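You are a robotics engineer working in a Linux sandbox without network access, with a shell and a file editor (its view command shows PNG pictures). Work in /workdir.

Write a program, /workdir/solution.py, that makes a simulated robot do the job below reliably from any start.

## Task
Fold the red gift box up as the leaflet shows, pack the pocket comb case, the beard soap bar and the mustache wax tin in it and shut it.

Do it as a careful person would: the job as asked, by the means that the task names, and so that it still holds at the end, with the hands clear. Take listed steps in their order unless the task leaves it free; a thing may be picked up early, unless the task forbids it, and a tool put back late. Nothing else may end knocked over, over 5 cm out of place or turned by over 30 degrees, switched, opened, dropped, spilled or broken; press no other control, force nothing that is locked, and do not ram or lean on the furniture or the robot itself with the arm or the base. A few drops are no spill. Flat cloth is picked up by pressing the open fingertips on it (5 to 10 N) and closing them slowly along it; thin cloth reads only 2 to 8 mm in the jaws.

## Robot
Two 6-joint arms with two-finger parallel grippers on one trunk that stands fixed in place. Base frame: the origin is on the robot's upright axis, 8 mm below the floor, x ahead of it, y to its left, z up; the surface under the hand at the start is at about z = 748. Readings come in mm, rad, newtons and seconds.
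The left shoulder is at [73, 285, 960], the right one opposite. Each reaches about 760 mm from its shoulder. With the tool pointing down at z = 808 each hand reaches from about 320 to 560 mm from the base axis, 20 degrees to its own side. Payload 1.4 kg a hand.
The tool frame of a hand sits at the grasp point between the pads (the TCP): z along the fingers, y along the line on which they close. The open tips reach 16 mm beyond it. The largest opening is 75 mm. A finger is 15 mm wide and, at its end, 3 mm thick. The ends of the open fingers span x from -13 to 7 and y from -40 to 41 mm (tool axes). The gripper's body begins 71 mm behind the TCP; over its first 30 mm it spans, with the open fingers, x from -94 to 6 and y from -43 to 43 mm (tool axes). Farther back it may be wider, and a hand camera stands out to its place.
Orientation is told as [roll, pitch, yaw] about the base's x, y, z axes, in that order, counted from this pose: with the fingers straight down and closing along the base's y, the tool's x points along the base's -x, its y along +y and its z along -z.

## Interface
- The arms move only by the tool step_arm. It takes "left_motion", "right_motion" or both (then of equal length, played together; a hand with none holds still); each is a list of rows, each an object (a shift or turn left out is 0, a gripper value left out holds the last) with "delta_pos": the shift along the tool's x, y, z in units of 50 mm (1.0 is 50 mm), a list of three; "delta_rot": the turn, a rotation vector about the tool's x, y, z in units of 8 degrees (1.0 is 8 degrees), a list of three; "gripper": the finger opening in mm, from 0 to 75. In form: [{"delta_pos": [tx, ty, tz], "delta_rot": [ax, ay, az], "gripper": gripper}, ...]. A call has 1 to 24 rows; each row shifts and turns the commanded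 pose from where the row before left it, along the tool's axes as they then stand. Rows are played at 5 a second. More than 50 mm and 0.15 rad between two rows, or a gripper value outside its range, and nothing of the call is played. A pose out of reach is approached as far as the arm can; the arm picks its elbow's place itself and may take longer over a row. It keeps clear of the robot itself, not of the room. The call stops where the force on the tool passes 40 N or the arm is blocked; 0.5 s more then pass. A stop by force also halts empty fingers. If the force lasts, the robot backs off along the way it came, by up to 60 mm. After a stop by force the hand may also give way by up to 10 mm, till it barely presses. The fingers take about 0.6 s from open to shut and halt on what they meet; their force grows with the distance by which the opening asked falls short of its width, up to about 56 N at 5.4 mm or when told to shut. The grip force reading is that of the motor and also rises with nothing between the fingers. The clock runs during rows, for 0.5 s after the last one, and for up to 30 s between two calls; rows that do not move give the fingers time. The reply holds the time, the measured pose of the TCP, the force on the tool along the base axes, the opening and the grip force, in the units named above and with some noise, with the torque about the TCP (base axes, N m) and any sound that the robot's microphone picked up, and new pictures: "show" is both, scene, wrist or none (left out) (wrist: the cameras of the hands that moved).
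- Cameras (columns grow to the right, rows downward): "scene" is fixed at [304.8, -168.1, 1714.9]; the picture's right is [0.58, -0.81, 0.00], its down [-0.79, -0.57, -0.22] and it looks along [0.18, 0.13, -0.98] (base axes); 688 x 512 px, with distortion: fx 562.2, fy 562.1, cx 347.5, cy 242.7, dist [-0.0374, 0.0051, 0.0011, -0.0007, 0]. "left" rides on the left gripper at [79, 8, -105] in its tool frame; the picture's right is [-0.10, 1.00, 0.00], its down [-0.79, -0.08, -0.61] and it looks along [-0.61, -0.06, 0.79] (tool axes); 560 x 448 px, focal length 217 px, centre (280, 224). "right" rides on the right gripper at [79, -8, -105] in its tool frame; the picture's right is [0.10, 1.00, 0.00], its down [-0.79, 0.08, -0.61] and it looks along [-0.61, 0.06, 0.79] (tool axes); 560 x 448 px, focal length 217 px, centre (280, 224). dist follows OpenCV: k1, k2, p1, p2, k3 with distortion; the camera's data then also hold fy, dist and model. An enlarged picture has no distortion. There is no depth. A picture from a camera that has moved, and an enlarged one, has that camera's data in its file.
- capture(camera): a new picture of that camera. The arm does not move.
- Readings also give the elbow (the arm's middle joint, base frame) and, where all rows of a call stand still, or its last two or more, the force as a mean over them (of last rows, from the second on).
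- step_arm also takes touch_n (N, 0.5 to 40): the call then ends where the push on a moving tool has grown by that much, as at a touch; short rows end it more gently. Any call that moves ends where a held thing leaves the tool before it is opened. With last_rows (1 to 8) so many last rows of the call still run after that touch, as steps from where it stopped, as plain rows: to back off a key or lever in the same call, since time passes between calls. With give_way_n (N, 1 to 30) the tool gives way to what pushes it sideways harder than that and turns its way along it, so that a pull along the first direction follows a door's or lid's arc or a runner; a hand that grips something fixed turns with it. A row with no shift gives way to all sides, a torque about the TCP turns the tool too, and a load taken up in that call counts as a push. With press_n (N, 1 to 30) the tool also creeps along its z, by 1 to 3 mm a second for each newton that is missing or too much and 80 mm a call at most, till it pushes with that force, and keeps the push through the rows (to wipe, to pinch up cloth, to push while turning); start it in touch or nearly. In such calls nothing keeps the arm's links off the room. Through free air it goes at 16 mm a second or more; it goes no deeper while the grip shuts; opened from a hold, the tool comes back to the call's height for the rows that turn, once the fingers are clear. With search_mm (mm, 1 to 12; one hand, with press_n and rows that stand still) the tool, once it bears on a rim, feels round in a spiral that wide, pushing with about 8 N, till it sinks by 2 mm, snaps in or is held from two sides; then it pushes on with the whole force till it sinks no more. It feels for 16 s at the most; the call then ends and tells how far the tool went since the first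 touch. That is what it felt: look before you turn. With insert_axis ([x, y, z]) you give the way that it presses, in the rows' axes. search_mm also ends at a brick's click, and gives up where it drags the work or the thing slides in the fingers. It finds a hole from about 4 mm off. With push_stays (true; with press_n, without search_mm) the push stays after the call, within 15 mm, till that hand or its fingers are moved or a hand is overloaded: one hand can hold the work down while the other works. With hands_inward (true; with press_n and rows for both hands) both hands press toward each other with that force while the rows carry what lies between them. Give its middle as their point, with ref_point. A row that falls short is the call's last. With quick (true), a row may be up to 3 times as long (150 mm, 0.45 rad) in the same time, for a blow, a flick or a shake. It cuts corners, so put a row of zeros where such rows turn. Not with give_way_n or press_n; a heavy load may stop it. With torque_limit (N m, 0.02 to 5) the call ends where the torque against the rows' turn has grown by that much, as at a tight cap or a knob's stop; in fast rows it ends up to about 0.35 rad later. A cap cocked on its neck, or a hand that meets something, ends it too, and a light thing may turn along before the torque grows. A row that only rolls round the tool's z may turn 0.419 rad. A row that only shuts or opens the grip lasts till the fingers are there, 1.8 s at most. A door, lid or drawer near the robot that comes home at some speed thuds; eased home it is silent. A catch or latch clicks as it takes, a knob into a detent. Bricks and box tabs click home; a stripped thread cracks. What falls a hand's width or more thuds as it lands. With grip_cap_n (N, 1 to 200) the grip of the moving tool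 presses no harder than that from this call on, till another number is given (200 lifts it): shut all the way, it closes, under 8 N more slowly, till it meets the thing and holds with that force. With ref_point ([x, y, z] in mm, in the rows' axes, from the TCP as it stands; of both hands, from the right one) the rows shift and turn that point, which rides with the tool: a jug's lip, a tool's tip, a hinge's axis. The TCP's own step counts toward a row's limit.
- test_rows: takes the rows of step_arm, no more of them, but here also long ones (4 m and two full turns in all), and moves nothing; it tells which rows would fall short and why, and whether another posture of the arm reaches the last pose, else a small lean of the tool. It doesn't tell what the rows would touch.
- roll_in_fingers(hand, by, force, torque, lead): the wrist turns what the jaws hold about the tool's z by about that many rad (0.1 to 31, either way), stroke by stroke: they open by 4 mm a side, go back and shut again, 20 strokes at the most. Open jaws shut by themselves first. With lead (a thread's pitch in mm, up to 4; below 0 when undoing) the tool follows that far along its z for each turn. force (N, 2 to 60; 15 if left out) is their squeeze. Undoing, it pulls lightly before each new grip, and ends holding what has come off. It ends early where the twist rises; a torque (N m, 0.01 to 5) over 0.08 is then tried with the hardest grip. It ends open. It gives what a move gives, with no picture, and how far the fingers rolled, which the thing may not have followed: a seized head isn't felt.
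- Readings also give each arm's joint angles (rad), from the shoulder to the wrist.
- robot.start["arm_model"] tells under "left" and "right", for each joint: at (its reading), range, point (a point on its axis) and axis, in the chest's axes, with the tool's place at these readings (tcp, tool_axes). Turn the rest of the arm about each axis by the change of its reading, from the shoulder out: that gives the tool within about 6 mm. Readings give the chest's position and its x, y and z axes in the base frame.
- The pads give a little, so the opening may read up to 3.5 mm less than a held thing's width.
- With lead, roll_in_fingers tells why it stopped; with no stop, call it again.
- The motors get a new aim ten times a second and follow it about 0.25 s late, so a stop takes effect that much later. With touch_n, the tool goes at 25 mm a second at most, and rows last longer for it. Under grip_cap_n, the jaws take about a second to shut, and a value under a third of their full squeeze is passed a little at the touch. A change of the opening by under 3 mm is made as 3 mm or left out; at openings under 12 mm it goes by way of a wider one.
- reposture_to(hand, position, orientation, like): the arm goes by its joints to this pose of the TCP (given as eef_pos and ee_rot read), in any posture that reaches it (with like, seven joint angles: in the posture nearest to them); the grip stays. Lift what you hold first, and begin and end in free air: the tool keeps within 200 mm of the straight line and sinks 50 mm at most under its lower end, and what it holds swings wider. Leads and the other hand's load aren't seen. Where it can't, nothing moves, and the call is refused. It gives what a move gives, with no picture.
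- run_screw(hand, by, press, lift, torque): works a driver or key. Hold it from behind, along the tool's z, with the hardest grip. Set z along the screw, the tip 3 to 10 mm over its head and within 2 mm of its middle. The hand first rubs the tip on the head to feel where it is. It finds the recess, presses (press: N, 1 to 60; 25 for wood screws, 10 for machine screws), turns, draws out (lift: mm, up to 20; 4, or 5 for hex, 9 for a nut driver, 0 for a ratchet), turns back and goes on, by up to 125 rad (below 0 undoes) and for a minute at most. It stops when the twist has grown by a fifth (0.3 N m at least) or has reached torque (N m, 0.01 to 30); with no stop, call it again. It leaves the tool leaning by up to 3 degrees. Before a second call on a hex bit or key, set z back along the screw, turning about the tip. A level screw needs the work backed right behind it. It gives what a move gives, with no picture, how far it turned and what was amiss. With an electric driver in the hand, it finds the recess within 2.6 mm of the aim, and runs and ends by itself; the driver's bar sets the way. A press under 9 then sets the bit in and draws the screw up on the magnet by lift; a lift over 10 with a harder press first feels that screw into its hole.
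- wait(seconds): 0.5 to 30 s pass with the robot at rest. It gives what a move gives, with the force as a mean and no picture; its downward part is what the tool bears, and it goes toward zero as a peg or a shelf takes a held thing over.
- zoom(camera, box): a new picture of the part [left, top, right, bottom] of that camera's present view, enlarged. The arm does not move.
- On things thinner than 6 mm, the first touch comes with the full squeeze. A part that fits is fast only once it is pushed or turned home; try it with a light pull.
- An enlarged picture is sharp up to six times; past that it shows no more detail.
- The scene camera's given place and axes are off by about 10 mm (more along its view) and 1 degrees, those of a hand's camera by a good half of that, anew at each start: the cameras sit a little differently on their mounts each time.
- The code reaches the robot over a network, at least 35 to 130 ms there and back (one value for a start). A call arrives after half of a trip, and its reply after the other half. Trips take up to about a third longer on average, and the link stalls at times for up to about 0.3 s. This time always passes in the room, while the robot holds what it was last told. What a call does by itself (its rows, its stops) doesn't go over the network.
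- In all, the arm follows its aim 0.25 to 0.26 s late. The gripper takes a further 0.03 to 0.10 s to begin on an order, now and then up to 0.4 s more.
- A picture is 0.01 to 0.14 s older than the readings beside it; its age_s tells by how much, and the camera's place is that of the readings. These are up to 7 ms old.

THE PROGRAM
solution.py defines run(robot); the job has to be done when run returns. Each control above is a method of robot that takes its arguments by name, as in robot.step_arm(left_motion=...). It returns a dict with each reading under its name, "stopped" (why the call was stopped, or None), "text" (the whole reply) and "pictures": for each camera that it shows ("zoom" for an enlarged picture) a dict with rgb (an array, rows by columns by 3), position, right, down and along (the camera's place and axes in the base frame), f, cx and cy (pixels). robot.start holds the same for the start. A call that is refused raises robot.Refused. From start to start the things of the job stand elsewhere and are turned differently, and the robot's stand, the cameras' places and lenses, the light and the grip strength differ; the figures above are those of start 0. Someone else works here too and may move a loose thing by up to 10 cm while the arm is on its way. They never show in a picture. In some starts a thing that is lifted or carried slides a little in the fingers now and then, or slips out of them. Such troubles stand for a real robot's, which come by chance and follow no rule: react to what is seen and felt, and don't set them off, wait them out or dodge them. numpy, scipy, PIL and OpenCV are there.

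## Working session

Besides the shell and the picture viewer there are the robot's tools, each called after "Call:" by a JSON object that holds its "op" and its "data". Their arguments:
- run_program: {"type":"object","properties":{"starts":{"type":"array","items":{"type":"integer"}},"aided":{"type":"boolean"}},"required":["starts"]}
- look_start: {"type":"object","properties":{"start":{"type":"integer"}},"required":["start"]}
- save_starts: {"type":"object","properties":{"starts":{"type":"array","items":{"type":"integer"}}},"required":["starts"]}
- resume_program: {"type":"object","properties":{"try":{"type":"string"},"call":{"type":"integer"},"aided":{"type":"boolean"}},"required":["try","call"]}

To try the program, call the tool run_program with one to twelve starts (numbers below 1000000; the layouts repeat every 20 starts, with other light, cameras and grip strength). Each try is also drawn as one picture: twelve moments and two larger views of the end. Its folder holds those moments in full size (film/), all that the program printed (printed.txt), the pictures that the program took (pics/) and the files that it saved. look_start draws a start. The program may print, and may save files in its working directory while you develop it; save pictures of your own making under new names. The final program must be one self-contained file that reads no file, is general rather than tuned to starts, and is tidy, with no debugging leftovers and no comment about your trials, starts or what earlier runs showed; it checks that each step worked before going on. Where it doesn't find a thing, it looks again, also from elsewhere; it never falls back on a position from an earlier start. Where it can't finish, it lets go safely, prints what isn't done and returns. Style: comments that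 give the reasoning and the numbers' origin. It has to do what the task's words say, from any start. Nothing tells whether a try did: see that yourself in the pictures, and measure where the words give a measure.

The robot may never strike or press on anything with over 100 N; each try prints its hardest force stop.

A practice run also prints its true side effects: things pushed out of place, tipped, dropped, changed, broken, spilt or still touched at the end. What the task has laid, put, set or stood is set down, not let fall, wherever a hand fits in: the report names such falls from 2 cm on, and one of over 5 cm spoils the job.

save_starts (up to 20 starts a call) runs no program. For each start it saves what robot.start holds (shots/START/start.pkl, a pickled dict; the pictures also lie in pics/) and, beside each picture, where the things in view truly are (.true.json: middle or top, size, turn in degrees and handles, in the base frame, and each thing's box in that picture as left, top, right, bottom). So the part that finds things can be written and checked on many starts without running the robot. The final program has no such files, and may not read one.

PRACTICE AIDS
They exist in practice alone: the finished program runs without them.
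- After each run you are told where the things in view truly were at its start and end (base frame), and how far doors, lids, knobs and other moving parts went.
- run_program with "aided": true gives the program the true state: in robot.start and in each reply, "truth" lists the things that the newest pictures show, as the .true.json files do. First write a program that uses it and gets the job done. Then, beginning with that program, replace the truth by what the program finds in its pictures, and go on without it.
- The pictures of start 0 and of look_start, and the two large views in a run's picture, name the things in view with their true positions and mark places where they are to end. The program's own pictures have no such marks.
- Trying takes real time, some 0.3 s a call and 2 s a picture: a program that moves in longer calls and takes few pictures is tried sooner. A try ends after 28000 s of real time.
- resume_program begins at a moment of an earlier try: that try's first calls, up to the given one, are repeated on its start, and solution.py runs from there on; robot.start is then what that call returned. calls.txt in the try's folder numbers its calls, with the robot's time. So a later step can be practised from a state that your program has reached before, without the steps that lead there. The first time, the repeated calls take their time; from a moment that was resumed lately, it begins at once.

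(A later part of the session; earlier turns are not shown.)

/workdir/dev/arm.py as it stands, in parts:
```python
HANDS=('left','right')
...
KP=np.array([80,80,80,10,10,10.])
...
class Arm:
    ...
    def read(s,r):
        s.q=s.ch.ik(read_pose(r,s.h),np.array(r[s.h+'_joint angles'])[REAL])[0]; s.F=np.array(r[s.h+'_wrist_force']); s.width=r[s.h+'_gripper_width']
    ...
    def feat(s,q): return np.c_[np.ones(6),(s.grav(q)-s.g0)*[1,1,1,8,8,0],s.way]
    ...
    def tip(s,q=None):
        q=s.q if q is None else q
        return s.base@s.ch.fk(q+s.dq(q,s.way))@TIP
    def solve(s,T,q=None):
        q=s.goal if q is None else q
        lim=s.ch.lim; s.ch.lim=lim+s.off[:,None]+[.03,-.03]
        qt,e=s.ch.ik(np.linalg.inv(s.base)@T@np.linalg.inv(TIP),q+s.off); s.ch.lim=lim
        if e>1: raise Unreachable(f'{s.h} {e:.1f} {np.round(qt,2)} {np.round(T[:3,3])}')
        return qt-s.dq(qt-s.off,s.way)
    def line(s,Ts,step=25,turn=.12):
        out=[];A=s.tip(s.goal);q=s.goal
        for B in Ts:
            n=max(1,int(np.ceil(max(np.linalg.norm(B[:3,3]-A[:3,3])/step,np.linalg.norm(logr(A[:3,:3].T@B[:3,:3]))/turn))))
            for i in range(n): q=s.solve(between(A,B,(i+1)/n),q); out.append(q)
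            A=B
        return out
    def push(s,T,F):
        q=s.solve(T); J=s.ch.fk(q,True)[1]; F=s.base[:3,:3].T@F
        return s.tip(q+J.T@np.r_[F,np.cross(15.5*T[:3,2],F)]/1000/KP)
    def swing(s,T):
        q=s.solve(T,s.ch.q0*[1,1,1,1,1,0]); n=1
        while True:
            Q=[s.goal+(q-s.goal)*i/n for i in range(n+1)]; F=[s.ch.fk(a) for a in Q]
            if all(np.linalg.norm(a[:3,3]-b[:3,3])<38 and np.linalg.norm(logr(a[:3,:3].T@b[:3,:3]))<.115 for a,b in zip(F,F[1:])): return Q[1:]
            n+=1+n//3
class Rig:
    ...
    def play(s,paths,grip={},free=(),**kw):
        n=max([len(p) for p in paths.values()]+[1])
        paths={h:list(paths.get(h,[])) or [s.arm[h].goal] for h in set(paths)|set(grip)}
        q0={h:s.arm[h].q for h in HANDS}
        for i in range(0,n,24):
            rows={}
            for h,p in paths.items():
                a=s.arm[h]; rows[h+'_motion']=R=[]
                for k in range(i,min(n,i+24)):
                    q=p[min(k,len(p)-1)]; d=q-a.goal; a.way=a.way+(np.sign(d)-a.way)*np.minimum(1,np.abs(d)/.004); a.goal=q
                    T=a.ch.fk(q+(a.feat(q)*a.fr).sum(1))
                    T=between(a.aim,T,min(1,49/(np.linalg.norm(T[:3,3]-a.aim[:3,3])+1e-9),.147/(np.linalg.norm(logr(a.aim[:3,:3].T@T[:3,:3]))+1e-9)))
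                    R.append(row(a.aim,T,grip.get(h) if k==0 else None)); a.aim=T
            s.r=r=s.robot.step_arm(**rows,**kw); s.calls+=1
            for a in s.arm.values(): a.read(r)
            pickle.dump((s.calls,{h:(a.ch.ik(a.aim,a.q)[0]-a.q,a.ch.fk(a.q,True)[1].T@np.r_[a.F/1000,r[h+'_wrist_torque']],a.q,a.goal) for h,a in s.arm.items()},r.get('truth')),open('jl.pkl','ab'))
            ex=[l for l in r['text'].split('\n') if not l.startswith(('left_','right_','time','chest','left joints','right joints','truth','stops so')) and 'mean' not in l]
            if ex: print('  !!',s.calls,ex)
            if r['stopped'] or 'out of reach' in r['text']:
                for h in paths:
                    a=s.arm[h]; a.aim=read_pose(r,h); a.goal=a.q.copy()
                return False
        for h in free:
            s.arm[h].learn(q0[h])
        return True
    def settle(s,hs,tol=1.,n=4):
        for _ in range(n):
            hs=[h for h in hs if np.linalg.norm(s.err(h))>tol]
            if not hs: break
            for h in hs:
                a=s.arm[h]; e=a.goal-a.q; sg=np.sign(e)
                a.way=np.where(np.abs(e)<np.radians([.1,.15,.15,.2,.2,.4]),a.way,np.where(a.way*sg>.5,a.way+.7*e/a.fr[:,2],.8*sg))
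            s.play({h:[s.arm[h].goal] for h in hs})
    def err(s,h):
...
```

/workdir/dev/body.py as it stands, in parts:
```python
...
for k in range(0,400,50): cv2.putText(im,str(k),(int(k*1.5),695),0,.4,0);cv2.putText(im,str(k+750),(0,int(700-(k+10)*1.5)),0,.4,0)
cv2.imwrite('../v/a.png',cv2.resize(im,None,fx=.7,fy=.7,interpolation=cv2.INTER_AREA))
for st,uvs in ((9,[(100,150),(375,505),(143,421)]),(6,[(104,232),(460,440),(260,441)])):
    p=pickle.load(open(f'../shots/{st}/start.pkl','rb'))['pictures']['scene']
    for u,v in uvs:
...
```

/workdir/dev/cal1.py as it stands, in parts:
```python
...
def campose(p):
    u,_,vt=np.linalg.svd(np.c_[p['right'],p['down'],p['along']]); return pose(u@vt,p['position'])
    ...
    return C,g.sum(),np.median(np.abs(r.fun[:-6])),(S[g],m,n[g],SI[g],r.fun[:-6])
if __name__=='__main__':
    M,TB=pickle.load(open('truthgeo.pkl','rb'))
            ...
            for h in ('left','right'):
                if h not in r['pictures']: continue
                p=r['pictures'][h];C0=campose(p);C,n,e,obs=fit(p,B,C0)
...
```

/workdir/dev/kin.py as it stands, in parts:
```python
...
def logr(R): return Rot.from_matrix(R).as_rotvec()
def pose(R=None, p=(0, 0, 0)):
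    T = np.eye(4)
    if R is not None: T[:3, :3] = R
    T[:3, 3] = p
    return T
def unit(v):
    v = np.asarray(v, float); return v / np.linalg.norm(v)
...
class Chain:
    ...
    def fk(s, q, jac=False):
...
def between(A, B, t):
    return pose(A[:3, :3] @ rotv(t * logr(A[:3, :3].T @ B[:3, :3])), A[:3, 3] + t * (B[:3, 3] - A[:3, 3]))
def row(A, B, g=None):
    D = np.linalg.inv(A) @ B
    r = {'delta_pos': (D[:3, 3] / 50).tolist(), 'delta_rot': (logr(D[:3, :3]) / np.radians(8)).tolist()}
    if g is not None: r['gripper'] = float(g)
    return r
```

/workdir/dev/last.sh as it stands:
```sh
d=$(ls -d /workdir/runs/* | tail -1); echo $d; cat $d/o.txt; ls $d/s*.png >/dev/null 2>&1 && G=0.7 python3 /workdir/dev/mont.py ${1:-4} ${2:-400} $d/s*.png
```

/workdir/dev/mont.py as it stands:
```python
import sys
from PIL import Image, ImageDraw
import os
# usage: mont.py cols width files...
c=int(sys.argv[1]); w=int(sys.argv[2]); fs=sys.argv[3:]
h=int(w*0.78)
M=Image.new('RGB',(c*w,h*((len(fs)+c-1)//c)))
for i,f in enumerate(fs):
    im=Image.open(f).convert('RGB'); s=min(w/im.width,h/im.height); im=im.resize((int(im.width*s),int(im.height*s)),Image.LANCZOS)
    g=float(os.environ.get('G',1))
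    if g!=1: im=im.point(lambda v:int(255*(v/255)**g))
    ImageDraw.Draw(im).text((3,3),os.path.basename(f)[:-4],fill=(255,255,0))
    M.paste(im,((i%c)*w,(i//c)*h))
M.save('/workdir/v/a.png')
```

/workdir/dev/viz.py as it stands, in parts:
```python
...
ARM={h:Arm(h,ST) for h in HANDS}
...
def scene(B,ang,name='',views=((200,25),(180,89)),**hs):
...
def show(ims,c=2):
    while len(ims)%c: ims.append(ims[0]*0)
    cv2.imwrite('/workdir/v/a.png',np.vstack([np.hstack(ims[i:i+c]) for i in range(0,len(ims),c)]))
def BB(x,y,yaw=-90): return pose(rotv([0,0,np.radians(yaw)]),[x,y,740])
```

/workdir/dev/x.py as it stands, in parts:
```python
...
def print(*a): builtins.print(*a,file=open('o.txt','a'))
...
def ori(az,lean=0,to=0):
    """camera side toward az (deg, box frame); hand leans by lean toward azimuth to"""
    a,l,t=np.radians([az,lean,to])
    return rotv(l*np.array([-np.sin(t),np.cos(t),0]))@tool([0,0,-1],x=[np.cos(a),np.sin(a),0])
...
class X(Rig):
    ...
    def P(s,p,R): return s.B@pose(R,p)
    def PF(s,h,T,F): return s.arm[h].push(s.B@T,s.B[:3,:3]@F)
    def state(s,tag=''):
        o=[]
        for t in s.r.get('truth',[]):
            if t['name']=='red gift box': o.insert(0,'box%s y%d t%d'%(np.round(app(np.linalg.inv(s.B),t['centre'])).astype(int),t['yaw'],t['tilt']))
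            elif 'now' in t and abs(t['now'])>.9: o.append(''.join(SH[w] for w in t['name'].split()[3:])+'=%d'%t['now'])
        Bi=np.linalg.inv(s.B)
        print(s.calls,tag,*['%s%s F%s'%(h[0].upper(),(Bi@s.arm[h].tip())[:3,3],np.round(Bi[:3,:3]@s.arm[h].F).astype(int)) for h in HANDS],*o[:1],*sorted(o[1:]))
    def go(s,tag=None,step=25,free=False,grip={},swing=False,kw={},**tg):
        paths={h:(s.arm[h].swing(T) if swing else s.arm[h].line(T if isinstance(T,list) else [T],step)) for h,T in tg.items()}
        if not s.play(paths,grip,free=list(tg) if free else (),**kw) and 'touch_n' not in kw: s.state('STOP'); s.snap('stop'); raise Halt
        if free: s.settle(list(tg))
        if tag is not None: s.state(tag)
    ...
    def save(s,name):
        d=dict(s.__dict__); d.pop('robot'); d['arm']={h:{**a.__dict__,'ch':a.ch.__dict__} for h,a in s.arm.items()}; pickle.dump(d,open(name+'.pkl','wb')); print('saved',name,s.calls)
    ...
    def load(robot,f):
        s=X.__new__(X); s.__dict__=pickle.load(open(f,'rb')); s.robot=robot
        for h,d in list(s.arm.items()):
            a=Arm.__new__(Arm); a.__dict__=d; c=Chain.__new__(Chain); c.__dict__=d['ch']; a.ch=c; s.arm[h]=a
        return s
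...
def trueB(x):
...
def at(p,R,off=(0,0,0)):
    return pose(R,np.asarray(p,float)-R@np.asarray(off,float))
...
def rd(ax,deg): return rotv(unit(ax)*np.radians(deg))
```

View /workdir/v/a.png

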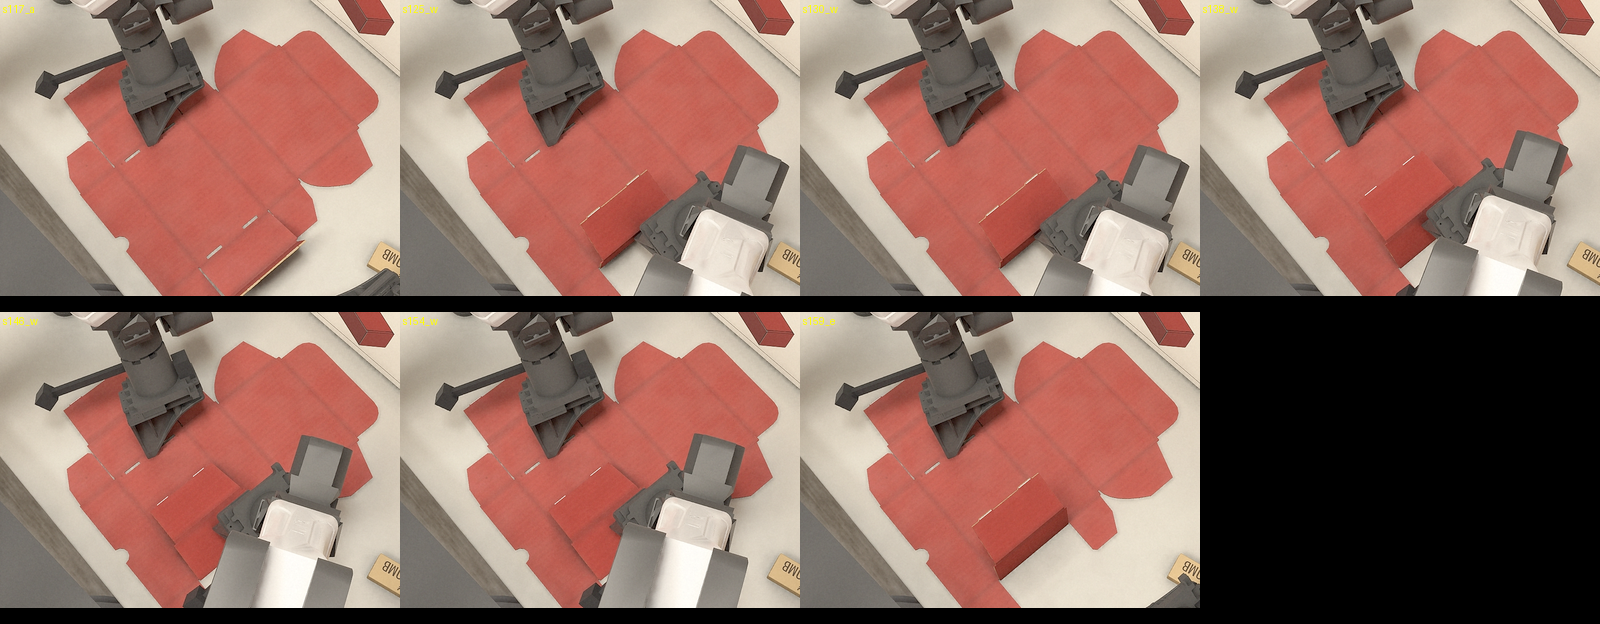

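```bash
cd /workdir
cd dev; python3 - <<'EOF'
import re
s=open('arm.py').read()
a=s.index('    def line(');b=s.index('    def swing(')
s=s[:a]+'''    def line(s,pts,step=25,turn=.12):
        out=[];A,FA,gA=s.tip(s.goal),s.force,s.g;q=s.goal
        for p in pts:
            B,FB,gB=p if isinstance(p,tuple) else (p,np.zeros(3),None)
            if gB is None: gB=gA
            n=max(1,int(np.ceil(max(np.linalg.norm(B[:3,3]-A[:3,3])/step,np.linalg.norm(logr(A[:3,:3].T@B[:3,:3]))/turn,np.linalg.norm(FB-FA)/3.01))))
            for i in range(n):
                t=(i+1)/n; q=s.solve(between(A,B,t),q); out.append((q,FA+t*(FB-FA),gA+t*(gB-gA)))
            A,FA,gA=B,FB,gB
        return out
    def give(s,q,F):
        T,J,_=s.ch.fk(q+s.off,True); F=s.base[:3,:3].T@F
        return J.T@np.r_[F,np.cross(15.5*T[:3,2],F)]/1000/KP
'''+s[b:]
s=s.replace("for a,b in zip(F,F[1:])): return Q[1:]","for a,b in zip(F,F[1:])): return [(a,np.zeros(3),s.g) for a in Q[1:]]")
s=s.replace("s.g=75","s.g=75; s.force=np.zeros(3); s.sent=75")
s=s.replace("or [s.arm[h].goal] for h","or [(s.arm[h].goal,s.arm[h].force,s.arm[h].g)] for h")
s=s.replace("q=p[min(k,len(p)-1)]; d=","q,a.force,a.g=p[min(k,len(p)-1)]; a.g=grip.get(h,a.g); g=a.g if abs(a.g-a.sent)>=3 or (a.g!=a.sent and k>=len(p)-1) else None; a.sent=a.sent if g is None else g; d=")
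s=s.replace("T=a.ch.fk(q+(a.feat(q)*a.fr).sum(1))","T=a.ch.fk(q+(a.feat(q)*a.fr).sum(1)+a.give(q,a.force))")
s=s.replace("row(a.aim,T,grip.get(h) if k==0 else None)","row(a.aim,T,g)")
s=s.replace("a.goal=a.q.copy()\n","a.goal=a.q.copy(); a.force=np.zeros(3); a.sent=-9\n")
s=s.replace("s.play({h:[s.arm[h].goal] for h in hs})","s.play({h:[] for h in hs})")
open('arm.py','w').write(s)
s=open('x.py').read()
s=s.replace("    def PF(s,h,T,F): return s.arm[h].push(s.B@T,s.B[:3,:3]@F)","""    def W(s,p,R,F=(0,0,0),g=None,off=(0,0,0)): return (s.B@at(p,R,off),s.B[:3,:3]@F,g)
    def wait(s,t,tag=None):
        s.r=s.robot.wait(seconds=t); s.calls+=1
        for a in s.arm.values(): a.read(s.r)
        if tag: s.state(tag)""")
s=s.replace("s.arm[h].line(T if isinstance(T,list) else [T],step)","s.arm[h].line(T if isinstance(T,list) else [T],step,turn)").replace("step=25,free=False","step=25,turn=.12,free=False")
open('x.py','w').write(s)
EOF
cat > p1.py <<'EOF'
from viz import *
print(np.degrees(ARM['right'].ch.lim))
B=BB(320,0)
ims=[scene(B,{},'drag',left=(pose(ori(270,25,180),[-80,20,2]),0),right=(pose(ori(270,25,0),[80,20,2]),0)),
scene(B,{},'lift',left=(pose(ori(180,40,180),[20,-30,2]),0),right=(at([105,214,0],ori(340,8,70),(0,-20,0)),40)),
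scene(B,{'back':50},'50',left=(pose(ori(180,40,180),[20,-30,2]),0),right=(at([105,56+145*.64,145*.77],ori(340,20,50),(0,-20,0)),40)),
scene(B,{'back':100},'100',left=(pose(ori(180,40,180),[20,-30,2]),0),right=(at([105,56-25,143],ori(0,20,0),(0,-20,0)),40)),
scene(B,{'back':125},'125',left=(pose(ori(180,40,180),[-70,-40,2]),0),right=(at([60,56-69,98],ori(0,20,0)),0)),
scene(BB(380,0),{'back':95},'front',left=(pose(ori(180,40,180),[20,0,2]),0),right=(at([40,-117,0],ori(0,8,270),(0,20,0)),40)),
scene(BB(380,0),{'back':95,'front':160},'front',left=(pose(ori(180,40,180),[-60,10,2]),0),right=(at([60,-15,18],ori(0,25,300),(0,0,0)),0)),
]
show(ims)
print(ori(340,8,70),ori(0))
EOF
python3 p1.py
```

```text
[[-148.  173.]
 [ -88.  118.]
 [   2.  175.]
 [ -88.   88.]
 [   2.  178.]
 [-118.  118.]]
drag | l ik0 j3:58 low25 body75 | r ik0 j3:58 low25 body75 gap(149.7, 8, 8)
lift | l ik0 j3:45 low20 body86 | r ik15 j4:10 low28 body309 gap(129.4, 12, 15)
50 | l ik0 j3:45 low20 body86 | r ik28 j4:0 low136 body262 gap(102.1, 12, 2)
100 | l ik0 j3:45 low20 body86 | r ik0 j4:41 low169 body150 gap(47.1, 12, 2)
125 | l ik0 j3:30 low20 body76 | r ik0 j4:53 low124 body123 gap(85.3, 12, 7)
front | l ik0 j5:57 low20 body173 | r ik0 j4:61 low28 body66 gap(0.5, 13, 12)
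front | l ik0 j5:52 low20 body182 | r ik0 j3:50 low40 body118 gap(25.8, 6, 7)
[[ 0.9 -0.3 -0. ]
 [-0.3 -0.9 -0.1]
 [-0.   0.1 -1. ]] [[ 1.  0.  0.]
 [ 0. -1.  0.]
 [ 0.  0. -1.]]
```

View /workdir/v/a.png

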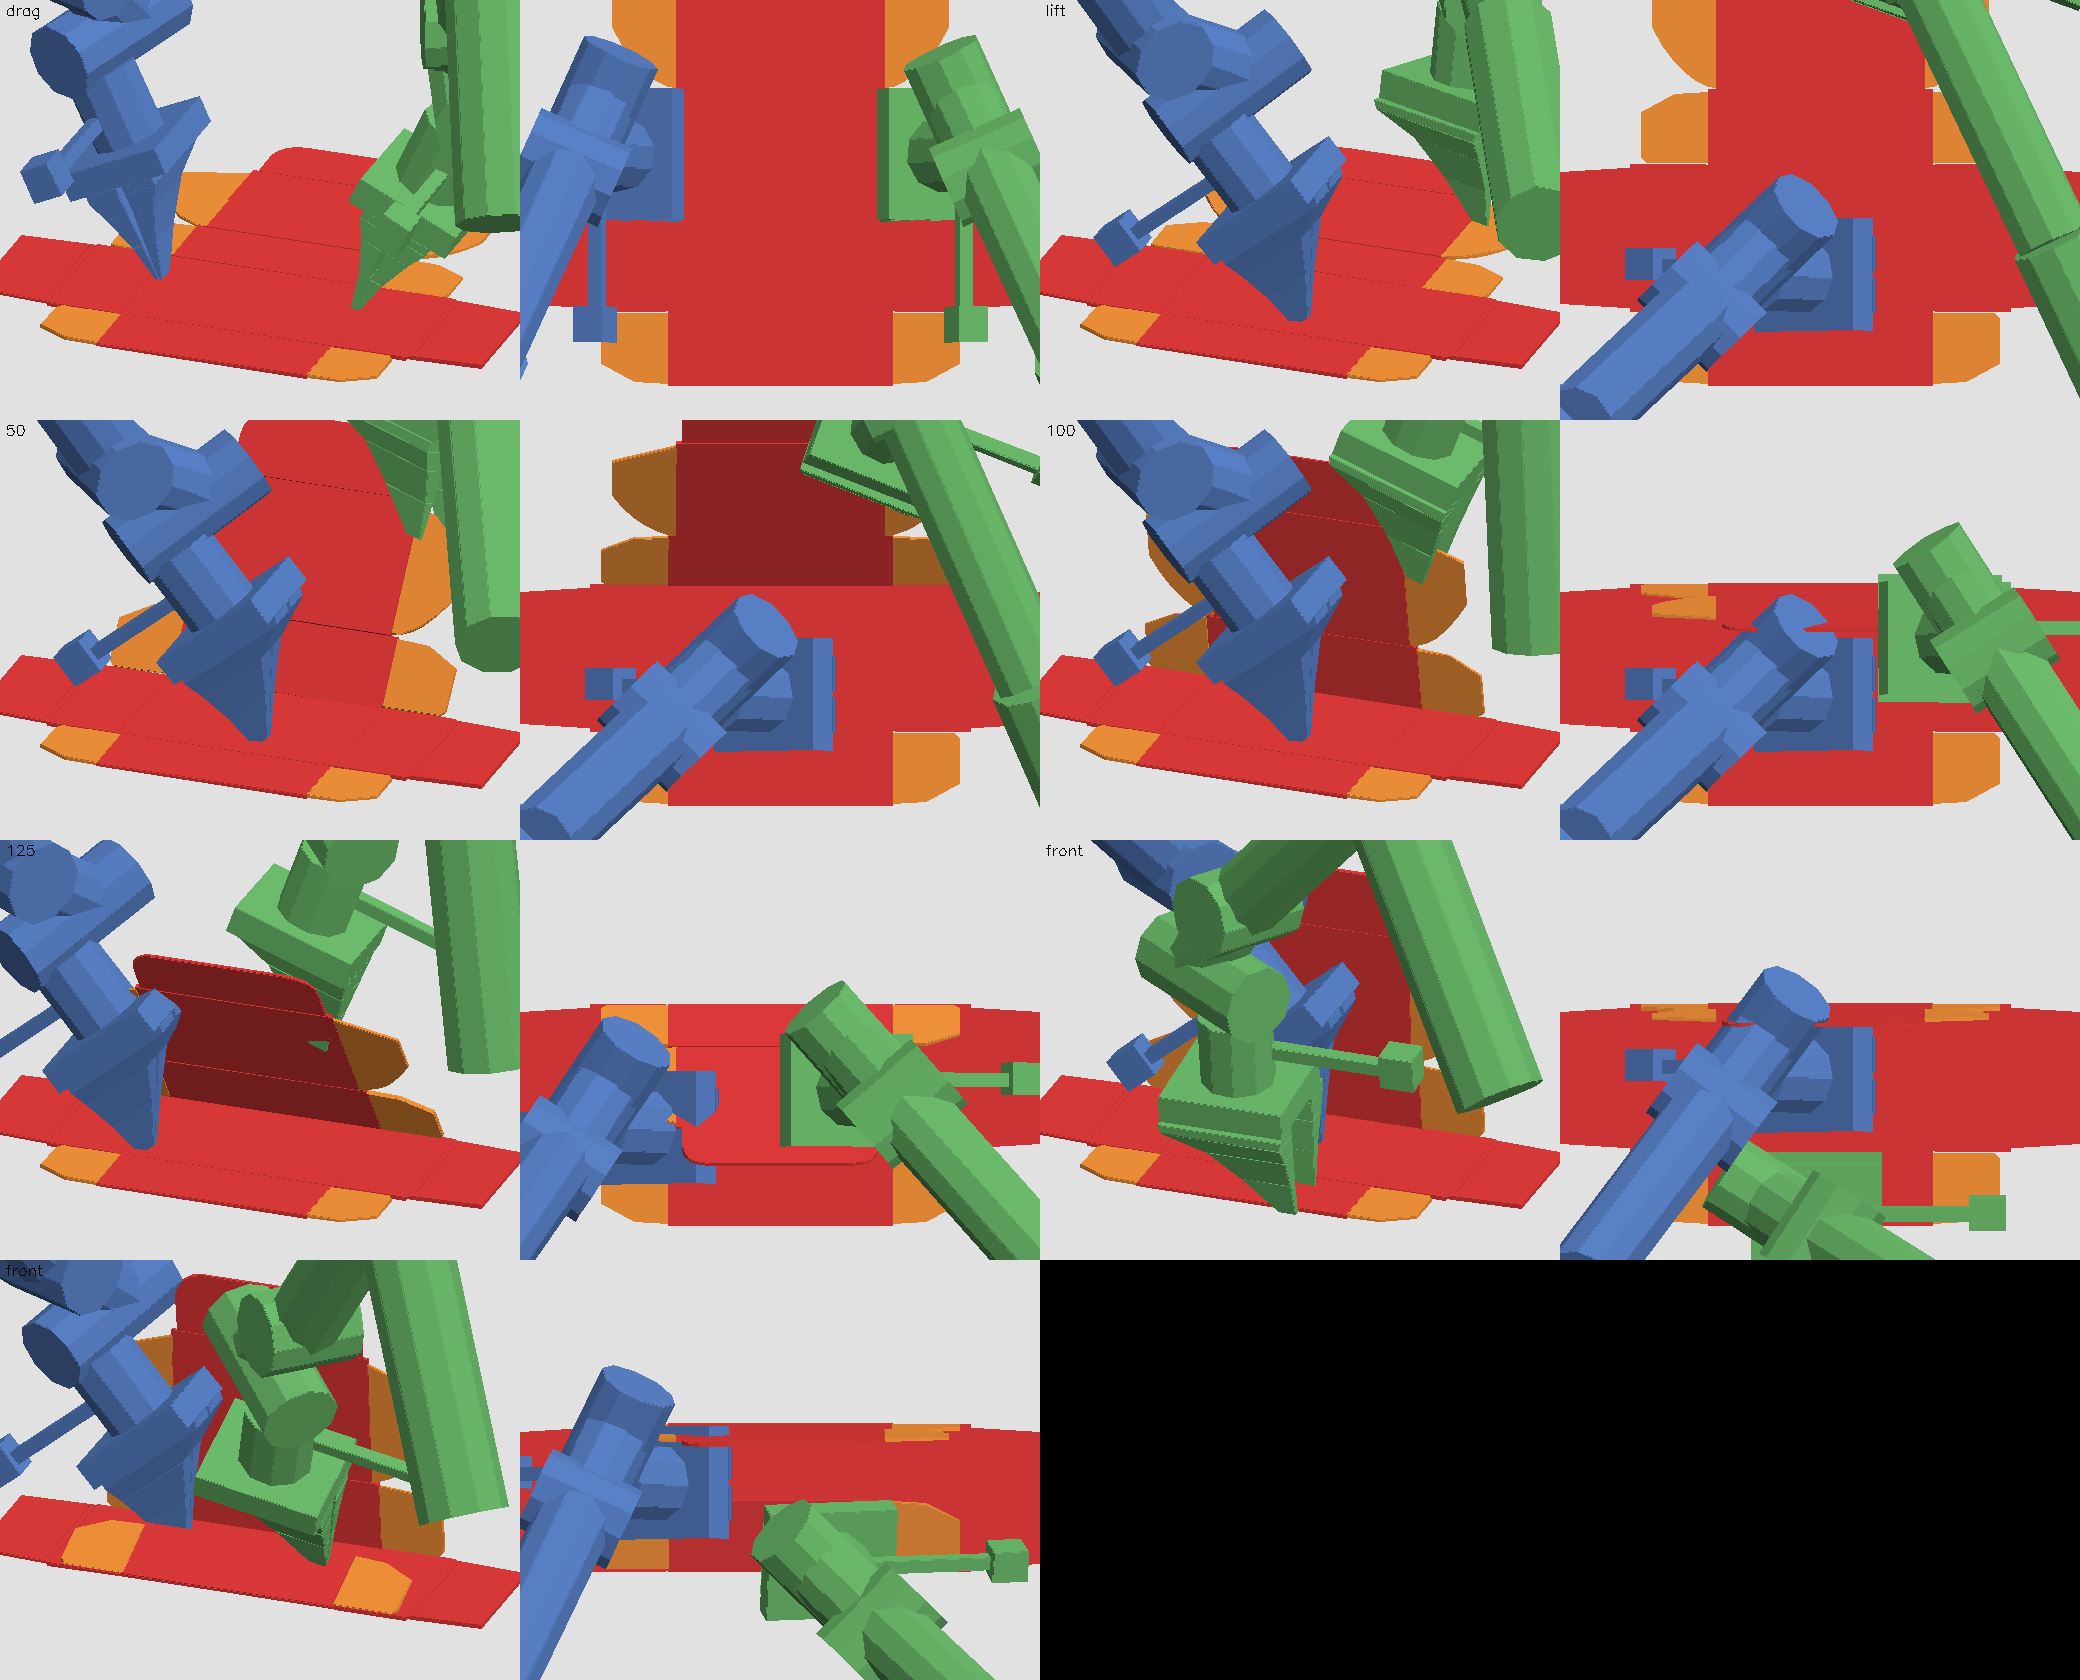

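```bash
cd /workdir/dev; cat >> x.py <<'EOF'
def up(x):
    for a in x.arm.values(): a.force=np.zeros(3); a.g=a.sent=a.width
EOF
cat > e5.py <<'EOF'
def run(robot):
    x=X(robot,2); P=x.P; W=x.W
    RL=ori(250,20,215); RR=ori(290,20,325)
    x.go(swing=True,left=P([-125,30,60],RL),right=P([125,30,60],RR),grip=dict(left=0,right=0))
    x.go('above',left=P([-125,30,9],RL),right=P([125,30,9],RR),free=True,kw=dict(show='both'))
    x.save('a')
    for N,mu,d,an in ((4,0,(0,50),0),(4,.5,(50,0),0),(8,.5,(-50,0),0),(8,.5,(0,-30),0),(4,.5,(0,0),-30),(8,.5,(0,0),30)):
        B0=x.B.copy(); Rw={'left':B0[:3,:3].T@rd([0,0,1],-90)@RL,'right':B0[:3,:3].T@rd([0,0,1],-90)@RR}; p={'left':np.array([-125,10,3.]),'right':np.array([125,10,3.])}
        x.go(free=True,**{h:P(p[h]+[0,0,6],Rw[h]) for h in HANDS})
        x.go('press',step=4,**{h:W(p[h],Rw[h],(0,0,-N)) for h in HANDS})
        pt=lambda h,t:rd([0,0,1],an*t+1e-9)@p[h]+t*np.r_[d,0]
        x.go('drag',step=10,**{h:[W(pt(h,t),Rw[h],mu*N*unit(pt(h,t+.01)-pt(h,t))+[0,0,-N]) for t in (.05,.25,.5,.75,1)] for h in HANDS})
        x.go('  ',step=10,**{h:[W(pt(h,1),Rw[h],[0,0,-N]),W(pt(h,1)+[0,0,20],Rw[h])] for h in HANDS})
        trueB(x)
EOF
cat kin.py arm.py x.py e5.py > ../solution.py
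```

```text
(no output)
```

Call:
{"op": "run_program", "data": {"starts": [2], "aided": true}}

```text
start 2: the program crashed; ended at 7 s after 8 calls; force stops 0; side effects: none; picture: runs/019_start2/film.png
truly, at the start (base frame, mm): red gift box middle [294.0, -11.0, 740.0], turned -96.0 degrees; pocket comb case middle [451.0, -274.0, 747.0], turned 103.0 degrees; red gift box inside top [298.0, -12.0, 741.0], turned -96.0 degrees; beard soap bar middle [376.0, -442.0, 749.0], turned -41.0 degrees; mustache wax tin middle [416.0, 338.0, 748.0], turned 178.0 degrees; red gift box front wall middle [210.0, -2.0, 740.0], turned to 0.0 degrees (shut 90.0, open 0.0); red gift box left outer wall middle [306.0, 106.0, 740.0], turned to -0.0 degrees (shut 90.0, open 0.0); red gift box left front ear middle [223.0, 107.0, 740.0], turned to -0.0 degrees (shut 90.0, open 0.0); red gift box left wall top middle [310.0, 137.0, 740.0], turned to 0.0 degrees (shut 90.0, open 0.0); red gift box right wall top middle [279.0, -159.0, 740.0], turned to 0.0 degrees (shut 90.0, open 0.0); red gift box right inner wall middle [276.0, -190.0, 740.0], turned to 0.0 degrees (shut 90.0, open 0.0); red gift box back wall middle [379.0, -20.0, 740.0], turned to -0.0 degrees (shut 90.0, open 0.0); red gift box right outer wall middle [282.0, -128.0, 740.0], turned to -0.0 degrees (shut 90.0, open 0.0); red gift box left back ear middle [389.0, 90.0, 740.0], turned to 0.0 degrees (shut 90.0, open 0.0); red gift box left inner wall middle [313.0, 167.0, 740.0], turned to 0.0 degrees (shut 90.0, open 0.0); red gift box right back ear middle [366.0, -130.0, 740.0], turned to 0.0 degrees (shut 90.0, open 0.0)
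truly, at the end (base frame, mm): red gift box middle [294.0, -11.0, 740.0], turned -96.0 degrees; pocket comb case middle [451.0, -274.0, 747.0], turned 103.0 degrees; red gift box inside top [298.0, -12.0, 741.0], turned -96.0 degrees; beard soap bar middle [376.0, -442.0, 749.0], turned -41.0 degrees; mustache wax tin middle [416.0, 338.0, 748.0], turned 178.0 degrees; red gift box right outer wall middle [282.0, -128.0, 740.0], turned to -0.0 degrees (shut 90.0, open 0.0); red gift box left outer wall middle [306.0, 106.0, 740.0], turned to -0.0 degrees (shut 90.0, open 0.0); red gift box right wall top middle [279.0, -159.0, 740.0], turned to 0.0 degrees (shut 90.0, open 0.0); red gift box left wall top middle [310.0, 137.0, 740.0], turned to 0.0 degrees (shut 90.0, open 0.0); red gift box right inner wall middle [276.0, -190.0, 740.0], turned to 0.0 degrees (shut 90.0, open 0.0); red gift box left inner wall middle [313.0, 167.0, 740.0], turned to 0.0 degrees (shut 90.0, open 0.0); red gift box right back ear middle [366.0, -130.0, 740.0], turned to 0.0 degrees (shut 90.0, open 0.0); red gift box left back ear middle [389.0, 90.0, 740.0], turned to 0.0 degrees (shut 90.0, open 0.0); red gift box left front ear middle [223.0, 107.0, 740.0], turned to -0.0 degrees (shut 90.0, open 0.0); red gift box right front ear middle [200.0, -113.0, 740.0], turned to -0.0 degrees (shut 90.0, open 0.0); red gift box back wall middle [379.0, -20.0, 740.0], turned to -0.0 degrees (shut 90.0, open 0.0)
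truly, parts that move: red gift box front wall turns from 90 (shut) to 0 (open) degrees: 0 at the start, 0 to 0 on the way, 0 at the end; red gift box left outer wall turns from 90 (shut) to 0 (open) degrees: -0 at the start, -0 to -0 on the way, -0 at the end; red gift box left front ear turns from 90 (shut) to 0 (open) degrees: -0 at the start, -0 to -0 on the way, -0 at the end; red gift box left wall top turns from 90 (shut) to 0 (open) degrees: 0 at the start, 0 to 0 on the way, 0 at the end; red gift box right wall top turns from 90 (shut) to 0 (open) degrees: 0 at the start, 0 to 0 on the way, 0 at the end; red gift box right inner wall turns from 90 (shut) to 0 (open) degrees: 0 at the start, 0 to 0 on the way, 0 at the end; red gift box back wall turns from 90 (shut) to 0 (open) degrees: -0 at the start, -0 to -0 on the way, -0 at the end; red gift box right outer wall turns from 90 (shut) to 0 (open) degrees: -0 at the start, -0 to -0 on the way, -0 at the end
Traceback (most recent call last):
  File "solution.py", line 227, in run
    x.go(free=True,**{h:P(p[h]+[0,0,6],Rw[h]) for h in HANDS})
    ~~~~^^^^^^^^^^^^^^^^^^^^^^^^^^^^^^^^^^^^^^^^^^^^^^^^^^^^^^
  File "solution.py", line 180, in go
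    if not s.play(paths,grip,free=list(tg) if free else (),**kw) and 'touch_n' not in kw: s.state('STOP'); s.snap('stop'); raise Halt
                                                                                                                           ^^^^^^^^^^
<run_path>.Halt
```

```bash
cd /workdir; sh dev/last.sh 4 400
```

```text
/workdir/runs/019_start2
6 above L[-126.6   31.3    8.3] F[1 1 0] R[124.5  29.7  10. ] F[1 0 0] box[0 0 1] y-96 t0
saved a 6
  !! 7 ["right hand out of reach, approached as far as the arm can: row 1 (row 1: the arm would meet the robot's body; short by 5.0 mm and 0.035 rad)"]
7 STOP L[-124.3   13.    10.7] F[-1  1  0] R[124.4  17.    9.5] F[-1  0 -1] box[0 0 1] y-96 t0
```

```bash
cd /workdir/dev; sed -i 's/RL=ori(250,20,215); RR=ori(290,20,325)/RL=ori(200,20,190); RR=ori(340,20,350)/' e5.py
cat kin.py arm.py x.py e5.py > ../solution.py
```

```text
(no output)
```

Call:
{"op": "run_program", "data": {"starts": [2], "aided": true}}

```text
start 2: the program ran to its end; ended at 55 s after 48 calls; force stops 0; side effects: none; picture: runs/020_start2/film.png
truly, at the start (base frame, mm): red gift box middle [294.0, -11.0, 740.0], turned -96.0 degrees; pocket comb case middle [451.0, -274.0, 747.0], turned 103.0 degrees; red gift box inside top [298.0, -12.0, 741.0], turned -96.0 degrees; beard soap bar middle [376.0, -442.0, 749.0], turned -41.0 degrees; mustache wax tin middle [416.0, 338.0, 748.0], turned 178.0 degrees; red gift box front wall middle [210.0, -2.0, 740.0], turned to 0.0 degrees (shut 90.0, open 0.0); red gift box left outer wall middle [306.0, 106.0, 740.0], turned to -0.0 degrees (shut 90.0, open 0.0); red gift box left front ear middle [223.0, 107.0, 740.0], turned to -0.0 degrees (shut 90.0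, open 0.0); red gift box left wall top middle [310.0, 137.0, 740.0], turned to 0.0 degrees (shut 90.0, open 0.0); red gift box right wall top middle [279.0, -159.0, 740.0], turned to 0.0 degrees (shut 90.0, open 0.0); red gift box right inner wall middle [276.0, -190.0, 740.0], turned to 0.0 degrees (shut 90.0, open 0.0); red gift box back wall middle [379.0, -20.0, 740.0], turned to -0.0 degrees (shut 90.0, open 0.0); red gift box right outer wall middle [282.0, -128.0, 740.0], turned to -0.0 degrees (shut 90.0, open 0.0); red gift box left back ear middle [389.0, 90.0, 740.0], turned to 0.0 degrees (shut 90.0, open 0.0); red gift box left inner wall middle [313.0, 167.0, 740.0], turned to 0.0 degrees (shut 90.0, open 0.0); red gift box right back ear middle [366.0, -130.0, 740.0], turned to 0.0 degrees (shut 90.0, open 0.0)
truly, at the end (base frame, mm): red gift box middle [302.0, -4.0, 740.0], turned -97.0 degrees; pocket comb case middle [451.0, -274.0, 747.0], turned 103.0 degrees; red gift box inside top [306.0, -5.0, 741.0], turned -97.0 degrees; beard soap bar middle [376.0, -442.0, 749.0], turned -41.0 degrees; mustache wax tin middle [416.0, 338.0, 748.0], turned 178.0 degrees; red gift box left outer wall middle [316.0, 113.0, 740.0], turned to -0.0 degrees (shut 90.0, open 0.0); red gift box left wall top middle [319.0, 144.0, 740.0], turned to 0.3 degrees (shut 90.0, open 0.0); red gift box right outer wall middle [289.0, -121.0, 740.0], turned to -0.0 degrees (shut 90.0, open 0.0); red gift box right wall top middle [285.0, -152.0, 740.0], turned to 0.3 degrees (shut 90.0, open 0.0); red gift box right inner wall middle [282.0, -182.0, 741.0], turned to -0.0 degrees (shut 90.0, open 0.0); red gift box left inner wall middle [323.0, 174.0, 741.0], turned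 to -0.0 degrees (shut 90.0, open 0.0); red gift box right back ear middle [372.0, -123.0, 740.0], turned to 0.0 degrees (shut 90.0, open 0.0); red gift box left front ear middle [232.0, 115.0, 740.0], turned to 0.0 degrees (shut 90.0, open 0.0); red gift box left back ear middle [398.0, 96.0, 740.0], turned to 0.0 degrees (shut 90.0, open 0.0); red gift box right front ear middle [207.0, -104.0, 740.0], turned to 0.0 degrees (shut 90.0, open 0.0); red gift box back wall middle [387.0, -14.0, 740.0], turned to -0.0 degrees (shut 90.0, open 0.0)
truly, parts that move: red gift box front wall turns from 90 (shut) to 0 (open) degrees: 0 at the start, 0 to 0.1 on the way, 0.1 at the end; red gift box left outer wall turns from 90 (shut) to 0 (open) degrees: -0 at the start, -0 to -0 on the way, -0 at the end; red gift box left front ear turns from 90 (shut) to 0 (open) degrees: -0 at the start, -0 to -0 on the way, 0 at the end; red gift box left wall top turns from 90 (shut) to 0 (open) degrees: 0 at the start, 0 to 0.3 on the way, 0.3 at the end; red gift box right wall top turns from 90 (shut) to 0 (open) degrees: 0 at the start, 0 to 0.3 on the way, 0.3 at the end; red gift box right inner wall turns from 90 (shut) to 0 (open) degrees: 0 at the start, 0 to 0 on the way, -0 at the end; red gift box back wall turns from 90 (shut) to 0 (open) degrees: -0 at the start, -0 to -0 on the way, -0 at the end; red gift box right outer wall turns from 90 (shut) to 0 (open) degrees: -0 at the start, -0 to -0 on the way, -0 at the end
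```

```bash
cd /workdir; sh dev/last.sh 4 400
```

```text
/workdir/runs/020_start2
5 above L[-125.1   30.     8.2] F[ 1 -1  0] R[124.6  28.3   9.1] F[-1  2  0] box[0 0 1] y-96 t0
saved a 5
11 press L[-126.4    5.7    3.7] F[-1 -2  7] R[126.5   8.5   4.1] F[1 0 9] box[0 0 1] y-96 t0
12 drag L[-127.1   27.9    2.4] F[ 0 -5  9] R[130.2  31.9   3.5] F[ 0 -6 11] box[ 1 20  1] y-96 t0
13    L[-119.4   60.9   24.2] F[ 1  0 -1] R[121.5  56.9  23.9] F[ 0  0 -1] box[ 1 27  1] y-96 t0
B [320.5 -15.3 739. ] -96.13210977766265
16 press L[-128.4    4.9    3.4] F[ 0 -1  7] R[127.4   7.    4.2] F[ 2 -1  8] box[0 0 1] y-96 t0
17 drag L[-83.4  10.1   3.2] F[-5 -2  6] R[173.3   6.7   4.5] F[-1  1  5] box[43  2  1] y-97 t0
18    L[-76.7  13.2  21.5] F[ 0  0 -2] R[172.3  11.8  24.7] F[ 0  0 -2] box[43  2  1] y-97 t0
B [318.3 -58.4 739. ] -96.82105301930947
23 press L[-126.8    7.2    3.1] F[ 0 -1 11] R[126.9   8.4   3.8] F[ 1  0 11] box[0 0 1] y-97 t0
24 drag L[-180.1    7.1    2.6] F[4 1 8] R[72.5 13.4  4.2] F[ 3 -1  7] box[-50   3   1] y-96 t0
25    L[-175.    13.4   25.9] F[ 0  0 -1] R[74.8 10.8 22.3] F[0 0 0] box[-50   2   1] y-96 t0
B [326.   -8.6 739. ] -95.84482799028238
31 press L[-127.2    4.1    3.3] F[-1  1 10] R[127.2   5.2   3.5] F[ 1 -2 11] box[0 0 1] y-96 t0
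32 drag L[-126.9  -26.5    2.9] F[-1  4  9] R[129.3 -26.8   3.9] F[-1  4  7] box[  2 -28   1] y-96 t0
33    L[-123.9  -17.3   25.2] F[ 0  2 -1] R[125.1 -18.6  24.3] F[-1  1 -1] box[  2 -28   1] y-96 t0
B [298.   -7.6 739. ] -95.84482799028238
38 press L[-126.8    7.2    3.4] F[ 1 -1  8] R[127.    5.6   4.4] F[ 1 -1  8] box[0 0 1] y-96 t0
39 drag L[-103.6   72.2    3.8] F[-1 -1  2] R[114. -51.   5.] F[-1  3  4] box[2 4 1] y-119 t0
40    L[-103.    71.9   23.5] F[-1 -1 -2] R[113.2 -52.6  23.9] F[0 0 0] box[2 4 1] y-119 t0
B [301.9  -9.9 739. ] -119.12125451521275
46 press L[-125.1    4.4    2.9] F[ 0 -2 10] R[129.8   8.3   3.7] F[ 1  0 15] box[0 0 1] y-119 t0
47 drag L[-115.2  -60.3    2.8] F[-1  2  7] R[106.2  66.    3.8] F[ 2 -3  8] box[-5 -3  1] y-97 t0
48    L[-114.8  -51.    23.5] F[ 0  0 -1] R[101.5  68.6  23.8] F[-2  0  0] box[-5 -3  1] y-97 t0
B [302.   -4.1 739. ] -96.63221550102413
```

```bash
cd /workdir/dev; cat > top.py <<'EOF'
from cal1 import *
def sproj(p,X):
    C=campose(p); d=(X-C[:3,3])@C[:3,:3]
    K=np.array([[p['f'],0,p['cx']-.5],[0,p.get('fy',p['f']),p['cy']-.5],[0,0,1]])
    return cv2.projectPoints(d.reshape(-1,3),np.zeros(3),np.zeros(3),K,np.array(p.get('dist',[0]*5),float))[0].reshape(X.shape[:-1]+(2,))
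if __name__=='__main__':
  ims=[]
  for st in range(20):
    r=pickle.load(open(f'../shots/{st}/start.pkl','rb')); p=r['pictures']['scene']
    if st==0: print({k:v for k,v in p.items() if k!='rgb'},r.keys())
    xs=np.arange(800,0,-2.5);ys=np.arange(500,-600,-2.5)
    X=np.stack([*np.meshgrid(xs,ys,indexing='ij'),np.full((len(xs),len(ys)),740.)],-1)
    uv=sproj(p,X).astype('f'); im=cv2.remap(p['rgb'][...,::-1].copy(),uv[...,0],uv[...,1],cv2.INTER_LINEAR)
    for x in (200,400,600): im[int((800-x)/2.5),::4]=(255,0,0)
    im[::4,200]=(255,0,0)
    cv2.putText(im,f"{st} {np.round(p['position']).astype(int)} f{p['f']:.0f}",(3,14),0,.45,(0,255,255)); ims.append(im)
  cv2.imwrite('../v/a.png',np.vstack([np.hstack(ims[i:i+4]) for i in range(0,20,4)]))
EOF
python3 top.py
```

```text
{'position': array([ 304.8, -168.1, 1714.9]), 'right': array([ 0.58, -0.81,  0.  ]), 'down': array([-0.79, -0.57, -0.22]), 'along': array([ 0.18,  0.13, -0.98]), 'f': 562.2, 'cx': 347.5, 'cy': 242.7, 'fy': 562.1, 'dist': array([-0.04,  0.01,  0.  , -0.  ,  0.  ]), 'model': 'radial', 'age_s': 0.105} dict_keys(['stopped', 'text', 'time_s', 'left_eef_pos', 'left_ee_rot', 'left_wrist_force', 'left_wrist_torque', 'left_gripper_width', 'left_gripper_force', 'left_joint angles', 'left_elbow', 'right_eef_pos', 'right_ee_rot', 'right_wrist_force', 'right_wrist_torque', 'right_gripper_width', 'right_gripper_force', 'right_joint angles', 'right_elbow', 'chest position', 'chest axes', 'pictures', 'arm_model'])
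```

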